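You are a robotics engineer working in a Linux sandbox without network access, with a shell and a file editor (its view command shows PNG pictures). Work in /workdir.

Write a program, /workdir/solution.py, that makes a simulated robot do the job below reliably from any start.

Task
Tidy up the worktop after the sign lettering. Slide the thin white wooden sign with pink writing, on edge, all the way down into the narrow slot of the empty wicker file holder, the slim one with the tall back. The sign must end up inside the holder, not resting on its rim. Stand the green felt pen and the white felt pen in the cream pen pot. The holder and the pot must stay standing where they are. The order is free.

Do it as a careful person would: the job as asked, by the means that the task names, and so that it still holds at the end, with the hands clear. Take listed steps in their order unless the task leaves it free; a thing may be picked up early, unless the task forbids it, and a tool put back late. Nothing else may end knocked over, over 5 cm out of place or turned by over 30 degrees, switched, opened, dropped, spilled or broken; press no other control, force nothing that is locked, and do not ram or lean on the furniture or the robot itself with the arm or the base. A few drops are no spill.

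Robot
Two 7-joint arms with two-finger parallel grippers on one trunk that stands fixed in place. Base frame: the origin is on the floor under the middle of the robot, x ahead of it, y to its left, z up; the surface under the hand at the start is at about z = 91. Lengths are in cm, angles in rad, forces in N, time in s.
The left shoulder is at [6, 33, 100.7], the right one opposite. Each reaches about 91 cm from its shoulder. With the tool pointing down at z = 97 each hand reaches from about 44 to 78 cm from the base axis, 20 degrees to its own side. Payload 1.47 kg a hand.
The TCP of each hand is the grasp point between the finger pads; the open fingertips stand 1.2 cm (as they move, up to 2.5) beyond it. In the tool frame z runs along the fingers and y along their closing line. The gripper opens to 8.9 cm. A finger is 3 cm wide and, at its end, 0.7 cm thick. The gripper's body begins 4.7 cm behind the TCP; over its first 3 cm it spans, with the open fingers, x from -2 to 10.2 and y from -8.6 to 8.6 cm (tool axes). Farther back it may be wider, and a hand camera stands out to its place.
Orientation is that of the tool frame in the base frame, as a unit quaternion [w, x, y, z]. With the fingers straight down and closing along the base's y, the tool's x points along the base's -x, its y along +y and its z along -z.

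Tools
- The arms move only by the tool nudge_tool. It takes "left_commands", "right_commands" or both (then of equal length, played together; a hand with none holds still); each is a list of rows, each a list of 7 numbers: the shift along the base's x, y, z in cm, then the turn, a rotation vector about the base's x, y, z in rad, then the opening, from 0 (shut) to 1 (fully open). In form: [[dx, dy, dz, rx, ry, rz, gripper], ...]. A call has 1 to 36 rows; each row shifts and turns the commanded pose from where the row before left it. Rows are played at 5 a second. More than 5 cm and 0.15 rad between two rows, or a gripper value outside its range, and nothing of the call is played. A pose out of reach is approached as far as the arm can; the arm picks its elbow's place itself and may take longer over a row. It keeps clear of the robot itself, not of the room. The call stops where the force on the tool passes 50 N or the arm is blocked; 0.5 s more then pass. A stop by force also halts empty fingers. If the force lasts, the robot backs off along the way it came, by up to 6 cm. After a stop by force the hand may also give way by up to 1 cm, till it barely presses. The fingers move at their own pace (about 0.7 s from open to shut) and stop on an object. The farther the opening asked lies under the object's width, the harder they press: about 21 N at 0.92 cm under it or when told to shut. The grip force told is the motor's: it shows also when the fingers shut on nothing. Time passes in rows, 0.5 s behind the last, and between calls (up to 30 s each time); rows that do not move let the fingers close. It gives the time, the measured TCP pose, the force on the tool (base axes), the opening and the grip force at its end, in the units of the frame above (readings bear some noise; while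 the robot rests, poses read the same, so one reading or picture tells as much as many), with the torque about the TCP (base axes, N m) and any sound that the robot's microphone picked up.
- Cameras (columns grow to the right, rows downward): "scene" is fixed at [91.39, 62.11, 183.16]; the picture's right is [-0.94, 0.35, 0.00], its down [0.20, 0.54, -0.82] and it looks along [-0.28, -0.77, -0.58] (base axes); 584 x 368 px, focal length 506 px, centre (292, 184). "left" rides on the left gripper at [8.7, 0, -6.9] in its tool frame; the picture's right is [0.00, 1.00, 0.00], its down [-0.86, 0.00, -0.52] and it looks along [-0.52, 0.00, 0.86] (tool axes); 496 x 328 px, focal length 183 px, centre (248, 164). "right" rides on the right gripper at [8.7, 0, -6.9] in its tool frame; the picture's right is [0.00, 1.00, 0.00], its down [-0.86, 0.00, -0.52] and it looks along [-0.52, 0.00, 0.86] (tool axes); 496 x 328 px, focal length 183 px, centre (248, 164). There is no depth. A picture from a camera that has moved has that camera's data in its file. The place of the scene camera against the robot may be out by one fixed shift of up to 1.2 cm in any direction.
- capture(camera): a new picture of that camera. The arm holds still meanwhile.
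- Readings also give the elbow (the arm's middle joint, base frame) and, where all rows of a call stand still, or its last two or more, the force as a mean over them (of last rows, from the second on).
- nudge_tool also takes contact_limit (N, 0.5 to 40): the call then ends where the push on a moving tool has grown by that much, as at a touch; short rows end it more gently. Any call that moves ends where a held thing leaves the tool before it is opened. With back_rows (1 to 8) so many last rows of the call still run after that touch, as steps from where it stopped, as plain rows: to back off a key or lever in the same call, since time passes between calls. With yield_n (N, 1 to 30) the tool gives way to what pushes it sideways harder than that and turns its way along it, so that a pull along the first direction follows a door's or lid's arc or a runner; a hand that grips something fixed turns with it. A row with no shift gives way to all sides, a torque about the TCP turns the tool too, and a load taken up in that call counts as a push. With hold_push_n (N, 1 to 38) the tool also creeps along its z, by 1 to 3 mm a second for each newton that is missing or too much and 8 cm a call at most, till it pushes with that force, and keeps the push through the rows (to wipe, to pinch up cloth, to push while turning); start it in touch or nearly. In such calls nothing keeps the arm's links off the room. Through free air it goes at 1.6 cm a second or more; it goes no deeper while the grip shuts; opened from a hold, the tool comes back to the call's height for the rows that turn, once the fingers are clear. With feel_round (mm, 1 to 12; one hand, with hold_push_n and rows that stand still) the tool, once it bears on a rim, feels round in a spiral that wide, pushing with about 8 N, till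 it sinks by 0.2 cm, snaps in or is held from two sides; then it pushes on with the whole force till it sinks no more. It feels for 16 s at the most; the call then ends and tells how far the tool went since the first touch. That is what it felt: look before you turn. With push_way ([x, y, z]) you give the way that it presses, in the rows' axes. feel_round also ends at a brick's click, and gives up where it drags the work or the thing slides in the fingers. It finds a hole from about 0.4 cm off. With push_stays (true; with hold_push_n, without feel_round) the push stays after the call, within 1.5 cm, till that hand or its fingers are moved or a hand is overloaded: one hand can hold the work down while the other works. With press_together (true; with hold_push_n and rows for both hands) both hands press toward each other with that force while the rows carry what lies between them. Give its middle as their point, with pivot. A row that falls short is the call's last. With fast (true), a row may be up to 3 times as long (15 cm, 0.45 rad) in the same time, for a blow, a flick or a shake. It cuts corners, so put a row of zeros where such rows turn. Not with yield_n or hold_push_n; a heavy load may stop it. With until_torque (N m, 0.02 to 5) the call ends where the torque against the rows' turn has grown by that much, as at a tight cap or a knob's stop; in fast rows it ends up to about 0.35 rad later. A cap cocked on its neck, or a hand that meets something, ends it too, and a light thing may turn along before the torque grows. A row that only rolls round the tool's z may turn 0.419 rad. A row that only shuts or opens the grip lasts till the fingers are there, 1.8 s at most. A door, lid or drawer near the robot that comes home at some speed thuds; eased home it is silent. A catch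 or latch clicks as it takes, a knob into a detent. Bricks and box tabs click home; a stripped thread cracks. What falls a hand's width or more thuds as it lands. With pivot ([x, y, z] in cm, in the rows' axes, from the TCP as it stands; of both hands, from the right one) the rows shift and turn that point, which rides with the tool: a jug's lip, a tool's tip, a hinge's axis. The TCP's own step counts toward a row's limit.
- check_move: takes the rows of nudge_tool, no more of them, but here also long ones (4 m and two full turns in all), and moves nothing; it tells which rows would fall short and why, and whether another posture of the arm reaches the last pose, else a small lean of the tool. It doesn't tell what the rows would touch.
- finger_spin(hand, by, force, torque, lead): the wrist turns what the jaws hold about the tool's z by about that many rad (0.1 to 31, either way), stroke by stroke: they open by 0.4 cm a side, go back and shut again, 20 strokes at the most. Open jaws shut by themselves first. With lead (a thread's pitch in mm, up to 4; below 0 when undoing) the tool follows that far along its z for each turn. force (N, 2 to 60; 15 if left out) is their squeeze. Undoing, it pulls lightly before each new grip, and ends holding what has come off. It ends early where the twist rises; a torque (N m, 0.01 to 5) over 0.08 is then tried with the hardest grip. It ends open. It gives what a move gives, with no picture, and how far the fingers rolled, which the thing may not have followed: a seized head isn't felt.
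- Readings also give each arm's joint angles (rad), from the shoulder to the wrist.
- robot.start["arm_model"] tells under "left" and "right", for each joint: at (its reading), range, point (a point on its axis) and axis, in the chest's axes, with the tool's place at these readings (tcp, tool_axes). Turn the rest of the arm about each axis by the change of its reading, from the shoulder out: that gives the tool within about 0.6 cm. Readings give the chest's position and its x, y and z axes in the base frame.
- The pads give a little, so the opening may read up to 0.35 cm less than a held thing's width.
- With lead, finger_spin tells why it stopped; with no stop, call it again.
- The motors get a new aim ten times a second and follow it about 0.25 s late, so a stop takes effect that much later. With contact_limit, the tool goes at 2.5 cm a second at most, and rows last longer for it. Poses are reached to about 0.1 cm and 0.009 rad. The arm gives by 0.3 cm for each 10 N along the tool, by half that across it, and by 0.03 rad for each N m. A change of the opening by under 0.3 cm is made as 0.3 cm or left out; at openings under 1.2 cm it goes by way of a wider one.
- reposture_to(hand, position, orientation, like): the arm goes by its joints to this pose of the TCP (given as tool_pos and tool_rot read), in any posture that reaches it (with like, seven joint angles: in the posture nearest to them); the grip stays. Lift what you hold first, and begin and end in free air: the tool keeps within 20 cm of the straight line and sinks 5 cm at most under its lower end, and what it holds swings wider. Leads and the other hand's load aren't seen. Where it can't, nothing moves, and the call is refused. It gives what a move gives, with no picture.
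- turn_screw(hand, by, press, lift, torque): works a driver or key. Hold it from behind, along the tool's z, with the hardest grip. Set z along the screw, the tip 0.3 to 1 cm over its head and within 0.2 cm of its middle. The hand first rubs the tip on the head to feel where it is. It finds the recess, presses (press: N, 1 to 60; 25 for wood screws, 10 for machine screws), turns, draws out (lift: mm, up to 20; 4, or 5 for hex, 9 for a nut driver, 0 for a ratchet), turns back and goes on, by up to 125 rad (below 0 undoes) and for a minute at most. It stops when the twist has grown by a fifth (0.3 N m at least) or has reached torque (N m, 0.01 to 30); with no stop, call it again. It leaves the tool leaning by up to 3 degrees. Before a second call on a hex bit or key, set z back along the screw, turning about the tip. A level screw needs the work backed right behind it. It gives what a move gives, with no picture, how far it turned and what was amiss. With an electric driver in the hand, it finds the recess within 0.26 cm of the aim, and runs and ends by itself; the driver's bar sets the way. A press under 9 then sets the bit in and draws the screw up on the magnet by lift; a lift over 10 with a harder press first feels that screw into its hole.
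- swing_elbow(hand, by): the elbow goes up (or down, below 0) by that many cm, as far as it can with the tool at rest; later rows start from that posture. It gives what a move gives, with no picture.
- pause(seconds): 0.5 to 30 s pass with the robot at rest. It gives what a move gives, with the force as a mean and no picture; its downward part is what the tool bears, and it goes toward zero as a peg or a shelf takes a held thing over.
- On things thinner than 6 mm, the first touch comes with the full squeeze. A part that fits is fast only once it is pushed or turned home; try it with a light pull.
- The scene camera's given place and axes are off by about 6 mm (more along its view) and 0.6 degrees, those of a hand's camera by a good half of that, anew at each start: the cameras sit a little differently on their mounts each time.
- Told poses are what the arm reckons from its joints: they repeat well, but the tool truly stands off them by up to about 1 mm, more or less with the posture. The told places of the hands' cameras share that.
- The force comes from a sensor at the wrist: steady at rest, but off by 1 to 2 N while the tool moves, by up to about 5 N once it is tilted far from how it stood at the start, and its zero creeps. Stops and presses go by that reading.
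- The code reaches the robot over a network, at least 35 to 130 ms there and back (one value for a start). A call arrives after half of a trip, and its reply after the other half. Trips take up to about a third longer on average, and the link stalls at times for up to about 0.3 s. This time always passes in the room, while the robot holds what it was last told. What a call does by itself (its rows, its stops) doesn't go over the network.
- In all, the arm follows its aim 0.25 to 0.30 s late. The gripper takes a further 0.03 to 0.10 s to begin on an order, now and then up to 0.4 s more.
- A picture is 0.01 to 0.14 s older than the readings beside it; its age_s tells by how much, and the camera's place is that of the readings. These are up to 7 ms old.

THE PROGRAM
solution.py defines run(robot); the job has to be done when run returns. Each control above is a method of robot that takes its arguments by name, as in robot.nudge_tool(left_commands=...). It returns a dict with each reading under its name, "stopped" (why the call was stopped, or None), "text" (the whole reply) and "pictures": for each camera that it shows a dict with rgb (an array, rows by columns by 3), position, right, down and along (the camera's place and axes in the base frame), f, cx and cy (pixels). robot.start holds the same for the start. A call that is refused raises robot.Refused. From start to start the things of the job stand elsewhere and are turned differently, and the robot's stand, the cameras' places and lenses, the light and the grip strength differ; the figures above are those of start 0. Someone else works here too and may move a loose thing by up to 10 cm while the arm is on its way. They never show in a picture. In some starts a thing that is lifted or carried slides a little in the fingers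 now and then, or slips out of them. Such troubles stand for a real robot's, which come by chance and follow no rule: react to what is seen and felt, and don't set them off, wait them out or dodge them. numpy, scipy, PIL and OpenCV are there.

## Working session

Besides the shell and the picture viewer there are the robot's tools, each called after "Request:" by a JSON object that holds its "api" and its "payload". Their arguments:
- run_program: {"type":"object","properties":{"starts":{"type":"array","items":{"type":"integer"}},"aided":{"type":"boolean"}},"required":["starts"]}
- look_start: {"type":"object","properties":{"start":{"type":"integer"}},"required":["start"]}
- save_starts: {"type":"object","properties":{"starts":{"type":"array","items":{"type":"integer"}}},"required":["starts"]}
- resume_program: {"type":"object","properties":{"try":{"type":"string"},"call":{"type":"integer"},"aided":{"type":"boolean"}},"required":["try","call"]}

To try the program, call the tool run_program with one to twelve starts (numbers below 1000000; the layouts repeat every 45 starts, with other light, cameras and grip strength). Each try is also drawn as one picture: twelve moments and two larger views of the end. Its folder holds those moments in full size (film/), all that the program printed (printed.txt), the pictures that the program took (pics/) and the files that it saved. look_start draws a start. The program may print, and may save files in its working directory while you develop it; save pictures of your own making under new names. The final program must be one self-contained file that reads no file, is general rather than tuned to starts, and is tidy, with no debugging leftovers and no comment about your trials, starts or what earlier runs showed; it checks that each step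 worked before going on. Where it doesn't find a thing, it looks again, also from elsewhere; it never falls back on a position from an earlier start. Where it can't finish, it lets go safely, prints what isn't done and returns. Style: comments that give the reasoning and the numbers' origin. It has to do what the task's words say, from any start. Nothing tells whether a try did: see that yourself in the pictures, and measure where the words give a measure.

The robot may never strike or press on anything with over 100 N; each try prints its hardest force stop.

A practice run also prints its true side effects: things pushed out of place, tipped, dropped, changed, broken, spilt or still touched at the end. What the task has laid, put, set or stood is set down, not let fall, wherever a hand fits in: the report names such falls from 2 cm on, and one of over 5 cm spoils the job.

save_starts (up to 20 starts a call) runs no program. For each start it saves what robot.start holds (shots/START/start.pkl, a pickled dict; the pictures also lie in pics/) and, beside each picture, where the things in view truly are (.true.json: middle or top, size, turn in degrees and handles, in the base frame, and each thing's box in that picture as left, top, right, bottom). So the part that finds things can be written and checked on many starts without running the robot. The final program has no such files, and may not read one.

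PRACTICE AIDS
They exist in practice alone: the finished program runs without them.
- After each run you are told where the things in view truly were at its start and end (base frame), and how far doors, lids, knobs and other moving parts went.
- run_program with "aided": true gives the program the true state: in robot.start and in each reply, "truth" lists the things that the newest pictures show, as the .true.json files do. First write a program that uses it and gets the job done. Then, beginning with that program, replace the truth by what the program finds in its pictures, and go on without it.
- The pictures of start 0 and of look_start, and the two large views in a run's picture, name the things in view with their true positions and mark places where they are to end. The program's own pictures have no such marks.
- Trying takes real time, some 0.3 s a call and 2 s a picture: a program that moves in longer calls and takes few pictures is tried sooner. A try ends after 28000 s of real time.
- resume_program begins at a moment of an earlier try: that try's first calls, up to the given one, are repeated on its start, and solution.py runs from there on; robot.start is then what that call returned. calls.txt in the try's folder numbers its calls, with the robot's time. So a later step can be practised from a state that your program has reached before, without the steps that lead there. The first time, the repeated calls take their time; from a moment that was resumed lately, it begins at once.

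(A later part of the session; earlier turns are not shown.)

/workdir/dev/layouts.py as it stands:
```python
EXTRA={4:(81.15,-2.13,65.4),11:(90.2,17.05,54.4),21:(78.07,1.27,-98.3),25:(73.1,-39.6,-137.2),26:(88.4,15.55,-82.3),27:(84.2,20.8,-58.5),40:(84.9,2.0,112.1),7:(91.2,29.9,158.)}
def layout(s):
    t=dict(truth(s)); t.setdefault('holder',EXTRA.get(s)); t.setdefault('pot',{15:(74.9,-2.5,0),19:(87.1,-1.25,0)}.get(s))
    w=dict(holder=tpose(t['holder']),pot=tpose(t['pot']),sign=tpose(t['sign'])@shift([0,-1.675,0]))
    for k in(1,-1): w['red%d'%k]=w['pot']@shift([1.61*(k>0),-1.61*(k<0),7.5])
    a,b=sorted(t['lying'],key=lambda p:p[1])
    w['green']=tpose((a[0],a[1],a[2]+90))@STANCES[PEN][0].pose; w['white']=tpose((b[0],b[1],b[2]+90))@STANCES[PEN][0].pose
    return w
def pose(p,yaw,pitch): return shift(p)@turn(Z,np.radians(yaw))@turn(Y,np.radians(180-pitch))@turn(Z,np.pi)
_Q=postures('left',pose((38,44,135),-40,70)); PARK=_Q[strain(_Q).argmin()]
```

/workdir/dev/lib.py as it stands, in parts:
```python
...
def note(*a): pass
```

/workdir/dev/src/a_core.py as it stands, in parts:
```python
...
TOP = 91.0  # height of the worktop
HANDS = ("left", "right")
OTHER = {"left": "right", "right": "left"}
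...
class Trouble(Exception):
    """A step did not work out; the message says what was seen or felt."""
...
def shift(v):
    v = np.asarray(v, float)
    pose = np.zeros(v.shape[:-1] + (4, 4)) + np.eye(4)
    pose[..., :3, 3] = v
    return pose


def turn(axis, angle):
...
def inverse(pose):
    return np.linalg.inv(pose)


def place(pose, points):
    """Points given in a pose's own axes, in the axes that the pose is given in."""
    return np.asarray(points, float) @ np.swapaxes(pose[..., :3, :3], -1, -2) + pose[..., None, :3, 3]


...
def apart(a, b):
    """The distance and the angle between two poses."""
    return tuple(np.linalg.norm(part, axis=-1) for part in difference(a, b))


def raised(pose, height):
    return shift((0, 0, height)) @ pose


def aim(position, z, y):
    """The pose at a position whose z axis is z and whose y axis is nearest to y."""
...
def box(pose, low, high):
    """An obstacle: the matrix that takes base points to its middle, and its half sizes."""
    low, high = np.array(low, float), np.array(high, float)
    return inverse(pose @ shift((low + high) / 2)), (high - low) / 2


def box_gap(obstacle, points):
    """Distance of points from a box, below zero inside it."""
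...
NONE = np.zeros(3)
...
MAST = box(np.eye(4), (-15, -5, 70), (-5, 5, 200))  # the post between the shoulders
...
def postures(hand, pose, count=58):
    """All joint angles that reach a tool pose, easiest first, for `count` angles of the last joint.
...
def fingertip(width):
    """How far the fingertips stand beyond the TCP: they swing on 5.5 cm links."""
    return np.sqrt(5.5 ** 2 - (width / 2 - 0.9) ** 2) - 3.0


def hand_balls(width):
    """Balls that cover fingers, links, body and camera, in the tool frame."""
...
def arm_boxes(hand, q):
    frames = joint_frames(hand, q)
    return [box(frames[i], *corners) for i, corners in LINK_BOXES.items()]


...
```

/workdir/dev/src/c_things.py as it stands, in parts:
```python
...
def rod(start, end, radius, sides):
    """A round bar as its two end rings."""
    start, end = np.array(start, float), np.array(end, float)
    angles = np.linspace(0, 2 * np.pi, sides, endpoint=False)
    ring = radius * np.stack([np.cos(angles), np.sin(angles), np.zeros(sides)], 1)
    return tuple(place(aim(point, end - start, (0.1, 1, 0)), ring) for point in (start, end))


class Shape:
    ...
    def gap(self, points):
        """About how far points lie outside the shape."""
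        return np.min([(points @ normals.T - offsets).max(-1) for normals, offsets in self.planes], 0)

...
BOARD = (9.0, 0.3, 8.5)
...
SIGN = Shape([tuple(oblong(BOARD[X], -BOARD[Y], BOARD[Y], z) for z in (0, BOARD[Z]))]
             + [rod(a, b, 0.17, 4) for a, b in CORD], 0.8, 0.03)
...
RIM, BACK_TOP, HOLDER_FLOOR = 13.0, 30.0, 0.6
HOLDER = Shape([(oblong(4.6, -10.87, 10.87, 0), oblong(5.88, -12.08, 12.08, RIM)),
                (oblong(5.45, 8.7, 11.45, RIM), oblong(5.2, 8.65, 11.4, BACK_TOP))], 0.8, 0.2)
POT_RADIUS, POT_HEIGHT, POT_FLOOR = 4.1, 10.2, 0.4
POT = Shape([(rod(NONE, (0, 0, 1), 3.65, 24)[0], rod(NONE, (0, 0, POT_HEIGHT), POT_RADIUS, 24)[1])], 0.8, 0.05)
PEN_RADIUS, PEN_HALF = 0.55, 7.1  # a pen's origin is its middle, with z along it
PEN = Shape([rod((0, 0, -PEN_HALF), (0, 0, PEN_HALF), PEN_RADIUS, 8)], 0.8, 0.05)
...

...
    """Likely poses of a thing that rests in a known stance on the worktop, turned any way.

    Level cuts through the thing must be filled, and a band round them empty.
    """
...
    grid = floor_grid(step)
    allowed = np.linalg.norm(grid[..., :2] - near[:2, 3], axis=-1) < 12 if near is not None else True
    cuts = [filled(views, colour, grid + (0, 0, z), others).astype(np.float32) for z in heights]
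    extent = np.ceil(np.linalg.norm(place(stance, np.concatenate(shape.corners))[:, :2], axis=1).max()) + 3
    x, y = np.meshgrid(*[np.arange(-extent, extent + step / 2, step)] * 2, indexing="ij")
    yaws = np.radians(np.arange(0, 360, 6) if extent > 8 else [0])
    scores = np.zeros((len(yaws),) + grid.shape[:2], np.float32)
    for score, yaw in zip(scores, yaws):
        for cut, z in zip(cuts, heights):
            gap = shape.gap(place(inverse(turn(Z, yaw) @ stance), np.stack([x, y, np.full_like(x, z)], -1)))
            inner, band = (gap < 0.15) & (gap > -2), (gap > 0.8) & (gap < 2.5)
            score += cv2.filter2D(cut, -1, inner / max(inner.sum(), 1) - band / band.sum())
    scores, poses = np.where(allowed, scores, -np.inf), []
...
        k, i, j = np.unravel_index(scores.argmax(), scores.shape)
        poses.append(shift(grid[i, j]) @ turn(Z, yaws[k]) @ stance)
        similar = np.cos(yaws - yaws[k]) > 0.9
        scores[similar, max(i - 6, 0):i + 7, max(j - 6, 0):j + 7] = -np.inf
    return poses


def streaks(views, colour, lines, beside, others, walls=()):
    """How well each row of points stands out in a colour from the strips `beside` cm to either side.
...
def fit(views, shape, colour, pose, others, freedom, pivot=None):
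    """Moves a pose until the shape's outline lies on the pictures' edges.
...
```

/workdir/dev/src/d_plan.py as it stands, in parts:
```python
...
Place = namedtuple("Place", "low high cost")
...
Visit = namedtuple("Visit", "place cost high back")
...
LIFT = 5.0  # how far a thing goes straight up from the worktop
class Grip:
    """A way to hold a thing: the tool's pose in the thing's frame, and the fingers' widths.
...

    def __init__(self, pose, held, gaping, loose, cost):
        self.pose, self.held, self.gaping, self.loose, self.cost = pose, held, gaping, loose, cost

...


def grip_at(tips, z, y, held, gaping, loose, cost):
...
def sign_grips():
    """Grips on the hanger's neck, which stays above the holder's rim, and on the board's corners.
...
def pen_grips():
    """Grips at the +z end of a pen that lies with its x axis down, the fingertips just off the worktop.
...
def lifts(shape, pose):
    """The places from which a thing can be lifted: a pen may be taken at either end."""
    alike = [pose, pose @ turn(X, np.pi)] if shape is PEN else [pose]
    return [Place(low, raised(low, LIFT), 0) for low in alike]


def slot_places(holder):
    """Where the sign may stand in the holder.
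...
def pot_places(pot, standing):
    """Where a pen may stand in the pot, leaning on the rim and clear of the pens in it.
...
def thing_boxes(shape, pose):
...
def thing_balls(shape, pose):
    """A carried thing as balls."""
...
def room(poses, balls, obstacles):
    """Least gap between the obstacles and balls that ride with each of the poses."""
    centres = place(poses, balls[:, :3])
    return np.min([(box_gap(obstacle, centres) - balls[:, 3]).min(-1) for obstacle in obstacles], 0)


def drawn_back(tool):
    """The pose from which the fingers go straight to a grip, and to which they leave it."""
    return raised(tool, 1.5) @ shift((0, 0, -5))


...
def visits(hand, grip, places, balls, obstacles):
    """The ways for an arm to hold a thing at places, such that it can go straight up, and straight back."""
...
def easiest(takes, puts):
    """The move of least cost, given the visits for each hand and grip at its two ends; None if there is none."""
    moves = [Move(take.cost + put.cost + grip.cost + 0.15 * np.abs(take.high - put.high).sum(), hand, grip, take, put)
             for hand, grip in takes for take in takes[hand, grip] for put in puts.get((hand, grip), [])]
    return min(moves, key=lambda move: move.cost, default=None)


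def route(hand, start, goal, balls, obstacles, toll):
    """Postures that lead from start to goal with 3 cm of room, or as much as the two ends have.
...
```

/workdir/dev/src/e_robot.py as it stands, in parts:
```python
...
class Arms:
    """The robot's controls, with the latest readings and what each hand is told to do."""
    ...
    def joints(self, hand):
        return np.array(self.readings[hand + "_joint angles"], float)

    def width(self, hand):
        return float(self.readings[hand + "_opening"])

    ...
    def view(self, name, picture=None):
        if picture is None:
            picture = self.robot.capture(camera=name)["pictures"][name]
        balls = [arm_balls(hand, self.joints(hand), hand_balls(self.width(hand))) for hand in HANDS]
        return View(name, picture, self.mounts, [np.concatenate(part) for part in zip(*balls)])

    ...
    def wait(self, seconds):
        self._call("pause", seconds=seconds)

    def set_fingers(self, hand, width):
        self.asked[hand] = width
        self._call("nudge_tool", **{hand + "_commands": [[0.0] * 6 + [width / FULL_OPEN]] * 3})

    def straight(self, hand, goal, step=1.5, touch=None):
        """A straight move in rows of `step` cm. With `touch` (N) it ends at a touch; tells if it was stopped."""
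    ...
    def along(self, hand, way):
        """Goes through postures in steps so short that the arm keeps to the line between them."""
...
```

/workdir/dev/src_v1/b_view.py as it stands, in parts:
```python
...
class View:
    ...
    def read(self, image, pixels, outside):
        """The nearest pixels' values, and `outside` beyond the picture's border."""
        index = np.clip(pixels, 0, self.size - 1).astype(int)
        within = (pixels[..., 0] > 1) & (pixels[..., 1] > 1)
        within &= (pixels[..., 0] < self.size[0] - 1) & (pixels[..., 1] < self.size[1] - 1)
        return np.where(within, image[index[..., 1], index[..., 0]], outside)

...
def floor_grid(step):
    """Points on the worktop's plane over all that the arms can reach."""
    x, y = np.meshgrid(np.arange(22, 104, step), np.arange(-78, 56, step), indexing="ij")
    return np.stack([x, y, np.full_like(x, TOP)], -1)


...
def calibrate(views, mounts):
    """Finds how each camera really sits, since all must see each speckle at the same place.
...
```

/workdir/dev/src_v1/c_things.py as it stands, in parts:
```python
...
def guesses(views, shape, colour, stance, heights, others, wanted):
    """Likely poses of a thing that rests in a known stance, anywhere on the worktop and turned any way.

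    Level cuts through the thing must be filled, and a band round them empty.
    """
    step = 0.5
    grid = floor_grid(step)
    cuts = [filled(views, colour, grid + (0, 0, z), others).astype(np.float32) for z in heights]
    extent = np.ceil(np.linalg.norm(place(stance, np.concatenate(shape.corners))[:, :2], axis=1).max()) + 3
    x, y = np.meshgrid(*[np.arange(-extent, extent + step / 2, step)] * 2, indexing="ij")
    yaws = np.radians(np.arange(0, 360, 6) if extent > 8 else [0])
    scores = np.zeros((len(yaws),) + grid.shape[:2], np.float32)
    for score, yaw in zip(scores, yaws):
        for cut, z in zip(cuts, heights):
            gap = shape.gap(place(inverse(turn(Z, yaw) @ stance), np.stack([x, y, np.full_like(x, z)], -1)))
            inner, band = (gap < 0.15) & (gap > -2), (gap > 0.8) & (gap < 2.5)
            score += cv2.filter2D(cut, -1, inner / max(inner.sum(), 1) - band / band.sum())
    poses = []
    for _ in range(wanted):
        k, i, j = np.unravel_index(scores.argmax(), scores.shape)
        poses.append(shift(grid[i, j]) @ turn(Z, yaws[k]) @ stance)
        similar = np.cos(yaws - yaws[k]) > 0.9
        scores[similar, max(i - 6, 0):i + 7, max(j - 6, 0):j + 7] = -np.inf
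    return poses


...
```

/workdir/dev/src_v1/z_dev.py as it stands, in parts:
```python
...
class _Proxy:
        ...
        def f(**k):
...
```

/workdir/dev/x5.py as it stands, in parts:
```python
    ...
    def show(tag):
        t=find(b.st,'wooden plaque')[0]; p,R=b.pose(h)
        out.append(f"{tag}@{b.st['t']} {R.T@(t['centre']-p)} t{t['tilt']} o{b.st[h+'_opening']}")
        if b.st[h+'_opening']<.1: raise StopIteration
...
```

View /workdir/dev/m.png

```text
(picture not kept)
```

```bash
cd /workdir; cat > dev/src/f_scene.py <<'E'


# ---------------------------------------------------------------- what is where

VESSELS = {"green pen": "pot", "white pen": "pot", "sign": "holder"}  # the job: what goes where
REDS = ("red pen 1", "red pen 2")  # these stand in the pot already

# How a thing can rest: its pose then, the heights at which to cut through it, and how far it may lean (rad).
Stance = namedtuple("Stance", "pose heights lean")
UPRIGHT = np.eye(4)
STANCES = {
    HOLDER: [Stance(UPRIGHT, (2, 10, 18, 27), 0)],
    POT: [Stance(UPRIGHT, (2, 8), 0)],
    PEN: [Stance(shift((0, 0, PEN_RADIUS)) @ turn(Y, np.pi / 2), (PEN_RADIUS,), 0)],
    # Fallen, the sign lies flat on its writing, or on its back, propped up 12 degrees by the hanger, or leans on a thing.
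    SIGN: [Stance(UPRIGHT, (1.5, 4, 7), 0),
           Stance(shift((0, 4.25, BOARD[Y])) @ turn(X, np.pi / 2), (0.5,), 0),
           Stance(shift((0, -4.25, BOARD[Y])) @ turn(X, np.radians(-78)), (0.7, 1.3, 1.9), 0)]
          + [Stance(shift((0, 0, 0.15)) @ turn(X, lean), (1, 3, 5), 0.3) for lean in (-0.7, -0.3, 0.3, 0.7)],
}
# Likely slides and turns of a held thing between the pads, in the tool's axes.
IN_HAND = np.array([0.5, 0.1, 0.5, 0.03, 0.2, 0.05])


def shape_of(name):
    return {"holder": HOLDER, "pot": POT, "sign": SIGN}.get(name, PEN)


def colour_of(name):
    return name.split()[0] if name.startswith(("green", "red")) else "pale"


def settle(views, name, pose, others, play, lean=0):
    """Fits a thing that rests on the worktop, free to slide by about `play` cm and to turn."""
    pivot = shift(pose[:3, 3]) @ turn(Z, np.arctan2(pose[Y, X], pose[X, X]))
    freedom = np.array([play, play, 0, lean, 0, play / 10])
    return fit(views, shape_of(name), colour_of(name), pose, others, freedom, pivot)[:2]


class Scene:
    def __init__(self):
        self.poses = {}  # where each thing was last seen
        self.stowed = set()  # the things known to be in their vessels
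        self.handled = set()  # the things that have been lifted
        self.bare = np.zeros((0, 2))  # places that are surely bare worktop

    def things(self, without=()):
        return [(shape_of(name), pose) for name, pose in self.poses.items() if name not in without]

    def boxes(self, without=()):
        return [part for shape, pose in self.things(without) for part in thing_boxes(shape, pose)]

    def contents(self, vessel):
        """Names of the things that are in a vessel."""
        return [name for name in self.poses if VESSELS.get(name, "pot") == vessel and (name in self.stowed or name in REDS)]

    def find(self, name, views, near=False):
        """Looks for a thing on the worktop, everywhere or near where it was; tells whether it is there.

        A thing shows more than 0.7 of its outline in clear pictures, and chance likenesses under 0.5.
        """
        shape, old = shape_of(name), self.poses.get(name)
        others = self.things([name] + self.contents(name))
        found = []
        if old is not None:
            pose, share = settle(views, name, old, others, 0.5)
            found.append((share + 0.07, pose))  # where pictures leave a doubt, it has not moved
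        # The sign falls over only when it is handled.
        for stance in STANCES[shape] if name in self.handled else STANCES[shape][:1]:
            for guess in guesses(views, shape, colour_of(name), stance, others, old if near else None):
                pose, share = settle(views, name, guess, others, 2, stance.lean)
                found.append((share - stance.lean / 5, pose))
        share, pose = max(found, key=lambda result: result[0])
        note('find', name, share, pose, np.array([f[0] for f in found[:1] + sorted(found[1:], key=lambda f: -f[0])[:2]]))
        if share < 0.55:
            return False
        if old is not None and shape is PEN and pose[:3, Z] @ old[:3, Z] < 0:
            pose = pose @ turn(X, np.pi)  # keeps the ends' names
        self.poses[name] = shift(pose[:3, 3]) if shape is POT else pose
        return True

    def find_in_pot(self, name, views):
        """Looks for a pen's end above the pot's rim; tells whether it is there."""
        tops = np.stack(np.meshgrid(*[np.arange(-4.6, 4.7, 0.2)] * 2, [POT_FLOOR + 2 * PEN_HALF]), -1).reshape(-1, 3)
        tops = tops[np.linalg.norm(tops[:, :2], axis=1) < 4.7]
        # An end far from the middle belongs to a pen that leans on the rim.
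        out = np.linalg.norm(tops[:, :2], axis=1, keepdims=True)
        feet = tops * np.where(out < 2.7, 1, 1.8 / np.maximum(out, 2.7))
        feet[:, Z] = POT_FLOOR
        tops, feet = tops + self.poses["pot"][:3, 3], feet + self.poses["pot"][:3, 3]
        lines = feet[:, None] + (tops - feet)[:, None] * np.linspace(0.72, 0.97, 6)[:, None]
        score = streaks(views, name.split()[0], lines, 1.0, self.things((name, "pot") + REDS * (name != "white pen")))
        for other in set(self.contents("pot")) - {name}:
            score[PEN.gap(place(inverse(self.poses[other]), lines[:, -1])) < 0.6] = 0
        best = score.argmax()
        note('inpot', name, score[best], tops[best])
        if score[best] < 0.25:
            return False
        weights = np.maximum(score - 0.7 * score[best], 0) * (np.linalg.norm(tops - tops[best], axis=1) < 0.8)
        top, foot = np.average(tops, 0, weights), np.average(feet, 0, weights)
        self.poses[name] = aim(foot, top - foot, (0, 1, 0)) @ shift((0, 0, PEN_HALF))
        return True

    def find_in_holder(self, views):
        """Looks into the slot for the board's top edge, as deep as it is when the sign stands or leans on the floor."""
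        edge = [(x, 0, BOARD[Z]) for x in range(-7, 8)]
        poses = np.array([self.poses["holder"] @ shift((x, 0, z)) @ turn(Z, np.radians(yaw))
                          for x in np.arange(-3.9, 4, 0.3) for z in (0, HOLDER_FLOOR) for yaw in range(66, 115, 3)])
        score = streaks(views, "white", place(poses, edge), 0.8, [], thing_boxes(HOLDER, self.poses["holder"]))
        note('inholder', score.max(), place(poses[score.argmax()], [(0, 0, 8.5)]))
        return score.max() > 0.4

    def in_vessel(self, name, views):
        if VESSELS[name] not in self.poses:
            return False
        return self.find_in_holder(views) if name == "sign" else self.find_in_pot(name, views)

    def survey(self, views, carried=None):
        """Finds all things anew, and which of them are stowed; returns the names of those that do not show."""
        for name in ("holder", "pot"):
            if not self.find(name, views):
                self.poses.pop(name, None)
        for name in REDS:
            self.poses.pop(name, None)
        for name in ("sign",) + REDS + ("green pen", "white pen"):
            if name in REDS:
                if "pot" in self.poses:
                    self.find_in_pot(name, views)
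            elif name != carried and not (name in self.stowed and self.in_vessel(name, views)):
                if name in self.stowed:
                    self.stowed.remove(name)
                    self.poses.pop(name, None)
                if not self.find(name, views):
                    self.poses.pop(name, None)
                    if name in self.handled and self.in_vessel(name, views):
                        self.stowed.add(name)
        return {"holder", "pot", *VESSELS} - self.poses.keys() - self.stowed

    def confirm(self, name, views):
        """Measures a thing again and returns how it has to be moved from where it was thought to be.

        More than 1.2 cm is beyond the errors of measuring, so someone has moved it.
        """
        old = self.poses[name]
        if not self.find(name, views, near=True):
            raise Trouble(f"the {name} does not show where it was")
        distance, angle = apart(old, self.poses[name])
        if distance > 1.2 or angle > 0.15:
            raise Trouble(f"the {name} has been moved by {distance:.0f} cm")
        return self.poses[name] @ inverse(old)

    def confirm_hold(self, name, views, pads):
        """Measures a thing that hangs in the fingers; it may have slid or swung between the pads."""
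        old, others = self.poses[name], self.things([name])
        found = []
        for slide, swing in [(0, 0), (1.5, 0), (-1.5, 0)] + [(0, sign * 0.2 * k) for k in range(1, 8) for sign in (1, -1)]:
            guess = pads @ shift((slide, 0, 0)) @ turn(Y, swing) @ inverse(pads) @ old
            pose, share, _ = fit(views, shape_of(name), colour_of(name), guess, others, IN_HAND, pads)
            found.append((share + (0.07 if slide == swing == 0 else 0), pose))
            if found[0][0] > 0.65:
                break
        share, self.poses[name] = max(found, key=lambda result: result[0])
        note('hold', name, share, self.poses[name], len(found), np.array(apart(old, self.poses[name])))
        if share < 0.3:
            self.poses[name] = old
            raise Trouble(f"the {name} does not show in the hand")

    def goals(self, name):
        vessel = VESSELS[name]
        if vessel not in self.poses:
            raise Trouble(f"the {vessel} was not found")
        if name == "sign":
            return slot_places(self.poses[vessel])
        return pot_places(self.poses[vessel], [self.poses[pen] for pen in self.contents(vessel)])

    def rests(self, name):
        """Places on bare worktop to set a thing down, those first that are near it and have most room round them."""
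        shape, chance = shape_of(name), np.random.default_rng(0)
        if not len(self.bare):
            return []
        spots = np.unique(self.bare.round(), axis=0)
        middles = np.c_[chance.choice(spots, 400), np.full(400, TOP)]
        poses = shift(middles) @ turn(Z, chance.uniform(0, 2 * np.pi, 400)) @ STANCES[shape][0].pose
        balls, ground = thing_balls(shape, np.eye(4)), KDTree(spots)
        # Bare patches are 6 cm wide and 4 cm apart.
        good = ground.query(place(poses, balls[:, :3])[..., :2])[0].max(1) < 3
        good &= room(poses, balls, self.boxes([name]) + [MAST]) > 3
        ring = middles[:, None, :2] + rod(NONE, (0, 0, 1), 12, 12)[0][:, :2]
        costs = 0.03 * apart(poses, self.poses[name])[0] + 2 * (ground.query(ring)[0] > 3).mean(1)
        return [Place(poses[i], raised(poses[i], LIFT), costs[i]) for i in np.argsort(costs) if good[i]]
E
cat > dev/src/g_job.py <<'E'


# ---------------------------------------------------------------- the job

def lookout(hand, x, y, z, yaw, pitch):
    """A tool pose `pitch` degrees up from straight down, camera on top; given for the left arm."""
    side = 1 if hand == "left" else -1
    return shift((x, side * y, z)) @ turn(Z, np.radians(side * yaw)) @ turn(Y, np.radians(180 - pitch)) @ turn(Z, np.pi)


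# Lookouts high over the things: from the side, from the front, and from where an idle arm waits.
# Their turns differ widely, which the calibration needs.
PARK = (38, 44, 135, -40, 70)
LOOKOUTS = ((44, 24, 127, 90, 10), (48, 16, 132, 0, 55), PARK)
ELSEWHERE = ((64, 22, 134, -10, 45), (56, 42, 132, 10, 30), PARK)
WORKTOP = box(np.eye(4), (20, -200, 0), (200, 200, TOP))
UNSEEN = box(np.eye(4), (20, -200, 0), (200, 200, TOP + BACK_TOP))  # where anything might stand
TRIES = 7  # for each thing


class Job:
    def __init__(self, robot):
        self.arms, self.scene = Arms(robot), Scene()
        self.grips = {name: sign_grips() if name == "sign" else pen_grips() for name in VESSELS}
        self.carried = self.grip = None  # name of the held thing, and the grip on it as last measured
        self.balked = []  # places that a thing would not go down to

    # -------- moving and looking

    def obstacles(self, hand, without=(), parked=False):
        other = OTHER[hand]
        q = postures(other, lookout(other, *PARK))[0] if parked else self.arms.joints(other)
        return arm_boxes(other, q) + self.scene.boxes(without)

    def track(self):
        """Moves the carried thing's known pose along with the hand."""
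        if self.arms.holding:
            self.scene.poses[self.carried] = self.arms.tool(self.arms.holding) @ inverse(self.grip.pose)

    def travel(self, hand, goal):
        """Takes an arm to a posture. A carried thing keeps over the worktop where it can, in case it slips."""
        balls, without, toll = hand_balls(self.arms.width(hand)), [], lambda tools: np.zeros(1)
        if self.arms.holding == hand:
            load = thing_balls(shape_of(self.carried), inverse(self.grip.pose))
            balls, without = np.vstack([balls, load]), [self.carried]
            ground = KDTree(np.vstack([self.scene.bare] + [pose[:2, 3] for _, pose in self.scene.things(without)]))

            def toll(tools):
                return np.maximum(ground.query(place(tools, load[:, :3]).mean(1)[:, :2])[0] - 5, 0) / 4
        floor = WORKTOP if "holder" in self.scene.poses else UNSEEN
        way = route(hand, self.arms.joints(hand), goal, balls, self.obstacles(hand, without) + [floor], toll)
        self.arms.along(hand, way)
        self.track()

    def go_to(self, hand, spot):
        pose = lookout(hand, *spot)
        if apart(self.arms.tool(hand), pose)[0] > 1:
            self.travel(hand, postures(hand, pose)[0])

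    def tour(self, lookouts):
        """Pictures from each free hand at the lookouts, and from the scene camera; the arms end parked."""
        views = []
        for hand in sorted(HANDS, key=lambda h: abs(self.arms.tool(h)[Y, 3])):
            if hand == self.arms.holding:
                views.append(self.arms.view(hand))
                continue
            for spot in lookouts:
                try:
                    self.go_to(hand, spot)
                    views.append(self.arms.view(hand))
                except Trouble as trouble:
                    print(f"A lookout is left out: {trouble}.")
        return views + [self.arms.view("scene")]

    def survey(self, views):
        carried = self.carried if self.arms.holding else None
        if self.scene.survey(views, carried):
            self.scene.survey(views + self.tour(ELSEWHERE), carried)

    def begin(self):
        """Lifts both hands over the things, calibrates the cameras and finds everything."""
        arms = self.arms
        views = [arms.view(name, picture) for name, picture in arms.robot.start["pictures"].items()]
        for hand in HANDS:
            tool = arms.tool(hand)
            arms.straight(hand, raised(tool, max(TOP + BACK_TOP + 5 - tool[Z, 3], 0)), 3)
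            arms.set_fingers(hand, 0)
        views += self.tour(LOOKOUTS)
        self.scene.bare = calibrate(views, arms.mounts)
        self.survey(views)

    # -------- planning

    def ways(self, name, places, holds, taking):
        """The visits to the places for each (hand, grip) that has any."""
        obstacles = {hand: self.obstacles(hand, [name], parked=True) for hand in HANDS}
        found = {}
        for hand, grip in holds if places else ():
            balls = hand_balls(grip.gaping if taking else grip.loose)
            if some := visits(hand, grip, places, balls, obstacles[hand]):
                found[hand, grip] = some
        return found

    def holds(self, name):
        return list(itertools.product(HANDS, self.grips[name]))

    def plan(self, name, takes, indirect):
        """The easiest move into the thing's vessel, and True.

        If no grip serves at both ends and `indirect` allows it: the easiest move to a
        bare place from which another grip does, and False.
        """
        goals = self.scene.goals(name)
        for balked in self.balked:
            goals = [goal._replace(cost=goal.cost + 3 * np.allclose(goal.low, balked, atol=0.7)) for goal in goals]
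        if move := easiest(takes, self.ways(name, goals, takes, False)):
            return move, True
        puts, found = self.ways(name, goals, self.holds(name), False) if indirect else {}, []
        for rest in self.scene.rests(name) if takes and puts else ():
            onward = easiest(self.ways(name, lifts(shape_of(name), rest.low), puts, True), puts)
            if onward and (move := easiest(takes, self.ways(name, [rest], takes, False))):
                found.append((move.cost + onward.cost, move))
                if len(found) == 8:
                    break
        if not found:
            raise Trouble("no grip serves to bring it there")
        return min(found, key=lambda result: result[0])[1], False

    # -------- taking and putting

    def measure_hold(self, views):
        hand = self.arms.holding
        self.track()
        tool = self.arms.tool(hand)
        self.scene.confirm_hold(self.carried, views, tool @ shift((0, 0, fingertip(self.arms.width(hand)) - 1)))
        self.grip = self.grip.at(inverse(self.scene.poses[self.carried]) @ tool)

    def take(self, name, move):
        arms, scene, hand, grip = self.arms, self.scene, move.hand, move.grip
        scene.poses[name] = move.take.place.low
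        self.go_to(OTHER[hand], PARK)
        arms.set_fingers(hand, grip.gaping)
        self.travel(hand, move.take.back)
        scene.confirm(name, arms.views())
        goal = scene.poses[name] @ grip.pose
        try:
            if arms.straight(hand, goal @ shift((0, 0, -3))) or arms.straight(hand, goal, 0.5, 4):
                grip.cost += 1
                raise Trouble("the fingers met something on the way to it")
            scene.confirm(name, arms.views())  # someone may have moved it while the fingers came
            arms.set_fingers(hand, 0)
            note('shut', name, arms.width(hand), arms.readings[hand + '_contact_force'])
            if abs(arms.width(hand) - grip.held) > 0.23 + 0.1 * grip.held:
                grip.cost += 1
                raise Trouble(f"the fingers shut to {arms.width(hand):.1f} cm, not to {grip.held}")
        except Trouble:
            arms.set_fingers(hand, grip.gaping)
            arms.straight(hand, drawn_back(goal))
            raise
        arms.holding, self.carried, self.grip = hand, name, grip.at(inverse(scene.poses[name]) @ arms.tool(hand))
        scene.handled.add(name)
        arms.straight(hand, raised(goal, LIFT), 0.8)

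    def lower(self, goal):
        """Lowers the held thing toward a pose until it touches; tells how high above that pose it is then."""
        arms, hand = self.arms, self.arms.holding
        tool = goal @ self.grip.pose
        # The force reads up to 2 N wrong in motion, so the last stretch, with the finer limit, is slow.
        touched = arms.straight(hand, raised(tool, 0.7), 0.5, 2.5) or arms.straight(hand, raised(tool, -1.2), 0.12, 1.5)
        self.track()
        note('down', self.carried, touched, self.scene.poses[self.carried], arms.tool(hand)[:3, 3] - tool[:3, 3], arms.readings[hand + '_contact_force'])
        return arms.tool(hand)[Z, 3] - tool[Z, 3] if touched else -np.inf

    def let_go(self):
        hand, self.arms.holding, self.carried = self.arms.holding, None, None
        self.arms.set_fingers(hand, self.grip.loose)
        self.arms.straight(hand, drawn_back(self.arms.tool(hand)), 0.8)

    def put(self, visit, vessel):
        """Sets the held thing down in a vessel, or on the worktop if that is None."""
        arms, scene, hand, name = self.arms, self.scene, self.arms.holding, self.carried
        self.travel(hand, visit.high)
        views, planned = arms.views(), self.grip.pose
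        self.measure_hold(views)
        distance, angle = apart(planned, self.grip.pose)
        if distance > 2.5 or angle > 0.2:
            raise Trouble("it has slid in the fingers")
        moved = scene.confirm(vessel, views) if vessel else np.eye(4)
        high = moved @ visit.place.high @ self.grip.pose
        arms.straight(hand, high, 0.8)
        height = self.lower(moved @ visit.place.low)
        try:
            if abs(height) > 1:
                self.balked.append(visit.place.low)
                raise Trouble("it did not come to rest at the right depth")
            if vessel:  # on the worktop beside a vessel that has been moved, the touch would feel the same
                scene.confirm(vessel, arms.views())
        except Trouble:
            arms.straight(hand, high, 0.8)
            raise
        self.let_go()

    def stow(self, name, indirect):
        """Brings a thing one move nearer to its vessel, from the worktop or from the hand."""
        arms, scene = self.arms, self.scene
        if not arms.holding:
            if name not in scene.poses:
                raise Trouble("it was not found")
            takes = self.ways(name, lifts(shape_of(name), scene.poses[name]), self.holds(name), True)
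            move = self.plan(name, takes, indirect)[0]
            note('plan', move.cost, move.hand, move.grip.held, move.grip.pose[:3, 2], move.take.back, move.put.high)
            self.take(name, move)
        hand = arms.holding
        self.measure_hold(arms.views())
        move, final = self.plan(name, {(hand, self.grip): [Visit(None, 0, arms.joints(hand), None)]}, True)
        note('plan2', move.cost, final, move.put.high, move.put.place.low[:3, 3])
        self.put(move.put, VESSELS[name] if final else None)
        if final:
            scene.stowed.add(name)
        else:
            self.survey(self.tour(LOOKOUTS))

    def recover(self, name):
        """After a trouble: lets things settle, gets the hands clear of them and looks at everything again."""
        arms, scene = self.arms, self.scene
        arms.wait(1.5)
        self.track()
        if self.carried and not arms.holding:
            self.carried = None
            del scene.poses[name]
        for hand in HANDS:
            if hand != arms.holding and arms.tool(hand)[Z, 3] < TOP + 20:
                arms.straight(hand, raised(arms.tool(hand), LIFT), 0.8, 4)
        if not arms.holding and name not in scene.stowed:
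            scene.find(name, arms.views())  # so that the arms keep off it on their way
        self.survey(self.tour(LOOKOUTS))

    def work(self):
        """Stows the things in turn. One that gives trouble waits for the others, unless it is in the hand."""
        tries = Counter()
        while waiting := [name for name in VESSELS if name not in self.scene.stowed and tries[name] < TRIES]:
            name = self.carried if self.carried else min(waiting, key=tries.__getitem__)
            if name not in waiting:
                return
            tries[name] += 1
            try:
                self.stow(name, tries[name] > 1 or len(waiting) == 1)
                if len(self.scene.stowed) == len(VESSELS):
                    self.survey(self.tour(LOOKOUTS))  # which takes out of `stowed` what does not show in its vessel
            except Trouble as trouble:
                print(f"The {name}: {trouble}.")
                note('TROUBLE', name)
                self.recover(name)


def run(robot):
    job = Job(robot)
    job.begin()
    job.work()
    print('RESULT', job.scene.stowed)
E
rm dev/src/f_job.py; python - <<'E'
p='dev/src/d_plan.py'; s=open(p).read()
s=s.replace('''held, gaping, loose, cost


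def grip_at''','''held, gaping, loose, cost

    def at(self, pose):
        """The same grip, as it really sits."""
        return Grip(pose, self.held, self.gaping, self.loose, 0)


def grip_at''')
open(p,'w').write(s)
p='dev/src/c_things.py'; s=open(p).read()
s=s.replace("def guesses(views, shape, colour, stance, heights, others, wanted, near=None):","def guesses(views, shape, colour, stance, others, near):")
s=s.replace("""    step = 0.5
    grid = floor_grid(step)
    allowed""","""    step, heights, stance = 0.5, stance.heights, stance.pose
    grid = floor_grid(step)
    allowed""").replace("for _ in range(wanted):","for _ in range(4):")
open(p,'w').write(s)
E
sed -i 's/@LYING_PEN/@STANCES[PEN][0].pose/g' dev/layouts.py; sh dev/mk.sh
cat > dev/t13.py <<'E'
exec(open('/workdir/dev/lib.py').read()); exec(open('/workdir/dev/layouts.py').read())
class FR:
    start={'left_joint angles':PARK,'right_joint angles':PARK}
exec(open('/workdir/dev/src/g_job.py').read())
def job_of(s):
    w=layout(s); j=Job(FR()); j.scene.poses={'holder':w['holder'],'pot':shift(w['pot'][:3,3]),'sign':w['sign'],'green pen':w['green'],'white pen':w['white'],REDS[0]:w['red1'],REDS[1]:w['red-1']}
    g=floor_grid(4.).reshape(-1,3); e=w['green'][1,3]-5
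    g=g[(g[:,1]>e+3.5)&(g[:,1]<e+62)&(g[:,0]>w['green'][0,3]-8)]
    j.scene.bare=g[np.min([box_gap(b,g) for b in j.scene.boxes()],0)>5][:,:2]
    return j
if __name__=='__main__':
  for s in map(int,sys.argv[1:]):
    j=job_of(s); S=j.scene; out=[]
    for n in('green pen','white pen','sign'):
      for leg in range(2):
        t=time.time()
        try:
            m,final=j.plan(n,j.ways(n,lifts(shape_of(n),S.poses[n]),j.holds(n),True),True); S.poses[n]=m.put.place.low
            out.append(f"{n[:5]} {m.cost:.1f} {m.hand[0]}{m.grip.held if n=='sign' else ''}{'' if final else ' REST'} {time.time()-t:.0f}s")
            if final: S.stowed.add(n); break
        except Trouble as e: out.append(f'{n[:5]} NONE'); break
    print(s,' | '.join(out),flush=True)
E
OMP_NUM_THREADS=1 python dev/t13.py $(seq 0 2 44) > /tmp/a 2>&1 & OMP_NUM_THREADS=1 python dev/t13.py $(seq 1 2 44) > /tmp/b 2>&1; wait; cat /tmp/a /tmp/b | sort -n
```

```text
0 green 1.9 r 1s | white 3.3 r 1s | sign 3.8 r2.7 1s
1 green 2.1 r 1s | white 2.7 r 1s | sign 2.7 l2.7 1s
2 green 1.6 r 3s | white 3.4 r 1s | sign 4.2 l0.6 REST 4s | sign 0.8 l2.7 0s
3 green 1.6 r 2s | white 3.2 r 1s | sign 1.9 r2.7 1s
4 green 1.5 r 2s | white 3.1 r 1s | sign 8.3 r0.4 1s
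5 green 1.8 r 2s | white 4.9 r 1s | sign 2.0 l2.7 1s
6 green 1.6 r 2s | white 2.8 r 1s | sign 6.6 l0.4 0s
7 green 1.7 r 2s | white 2.4 l 2s | sign 4.9 l2.7 1s
8 green 1.9 r 2s | white 2.4 r 1s | sign 2.4 l2.7 1s
9 green 1.9 r 1s | white 3.1 r 1s | sign 0.8 l2.7 1s
10 green 1.6 r 1s | white 6.6 r 0s | sign 0.9 l2.7 1s
11 green 1.8 r 2s | white 4.6 r 1s | sign NONE
12 green 1.9 r 2s | white 2.4 r 1s | sign 1.5 l2.7 1s
13 green 2.3 r 1s | white 3.1 r 1s | sign 3.1 l2.7 1s
14 green 1.7 r 2s | white 2.9 r 2s | sign 6.5 l2.7 0s
15 green 2.8 r 1s | white 5.9 r 0s | sign 0.9 l2.7 1s
16 green 2.3 r 1s | white 3.4 r 1s | sign 1.2 l2.7 1s
17 green 2.0 r 1s | white 4.3 r 0s | sign 1.5 l2.7 1s
18 green 2.1 r 1s | white 6.6 r 1s | sign 1.2 l2.7 1s
19 green 1.8 r 1s | white 7.2 r 0s | sign 0.6 l2.7 1s
20 green 2.9 r 2s | white 4.1 r 1s | sign 1.4 l2.7 0s
21 green 1.9 r 2s | white 3.2 l 2s | sign 3.3 r2.7 0s
22 green 1.5 r 1s | white 2.3 r 1s | sign 3.4 l0.4 1s
23 green 1.6 r 3s | white 2.1 r 2s | sign 3.0 l2.7 1s
24 green 1.7 r 1s | white 3.9 r 1s | sign 2.2 l2.7 0s
25 green 3.5 r 1s | white 4.4 r 1s | sign 0.9 r2.7 0s
26 green 2.3 r 1s | white 3.3 r 1s | sign 4.3 l2.7 0s
27 green 2.6 r 1s | white 5.0 r 1s | sign 1.9 l2.7 1s
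28 green 7.0 r 0s | white 7.6 r 0s | sign 1.8 l2.7 1s
29 green 1.9 r 1s | white 5.5 r 0s | sign 1.4 l2.7 0s
30 green 2.3 r 3s | white 4.3 l 1s | sign 3.8 r0.4 1s
31 green 2.1 r 1s | white 3.3 r 1s | sign 4.2 l2.7 0s
32 green 1.8 r 2s | white 6.0 r 1s | sign 1.0 l2.7 1s
33 green 2.4 r 1s | white 6.4 r 1s | sign 0.7 l2.7 1s
34 green 2.3 r 2s | white 2.5 r 1s | sign 2.0 l2.7 REST 2s | sign 2.3 l2.7 1s
35 green 1.6 r 1s | white 4.7 r 1s | sign 1.0 l2.7 0s
36 green 1.9 r 3s | white 3.4 r 2s | sign 2.0 l2.7 1s
37 green 1.6 r 2s | white 3.4 r 1s | sign 1.7 l2.7 1s
38 green 2.3 r 1s | white 4.5 r 0s | sign 1.1 l2.7 1s
39 green 1.9 r 1s | white 6.2 r 0s | sign 1.6 l2.7 1s
40 green 1.5 r 1s | white 2.2 r 1s | sign 2.3 l0.6 REST 1s | sign 4.4 l2.7 0s
41 green 2.0 r 2s | white 3.5 r 1s | sign 2.8 l2.7 0s
42 green 3.7 r 0s | white 9.1 r 0s | sign 1.5 l2.7 1s
43 green 2.7 r 1s | white 3.6 r 1s | sign 1.3 r2.7 1s
44 green 3.1 r 1s | white 4.9 l 1s | sign 1.8 l2.7 1s
```

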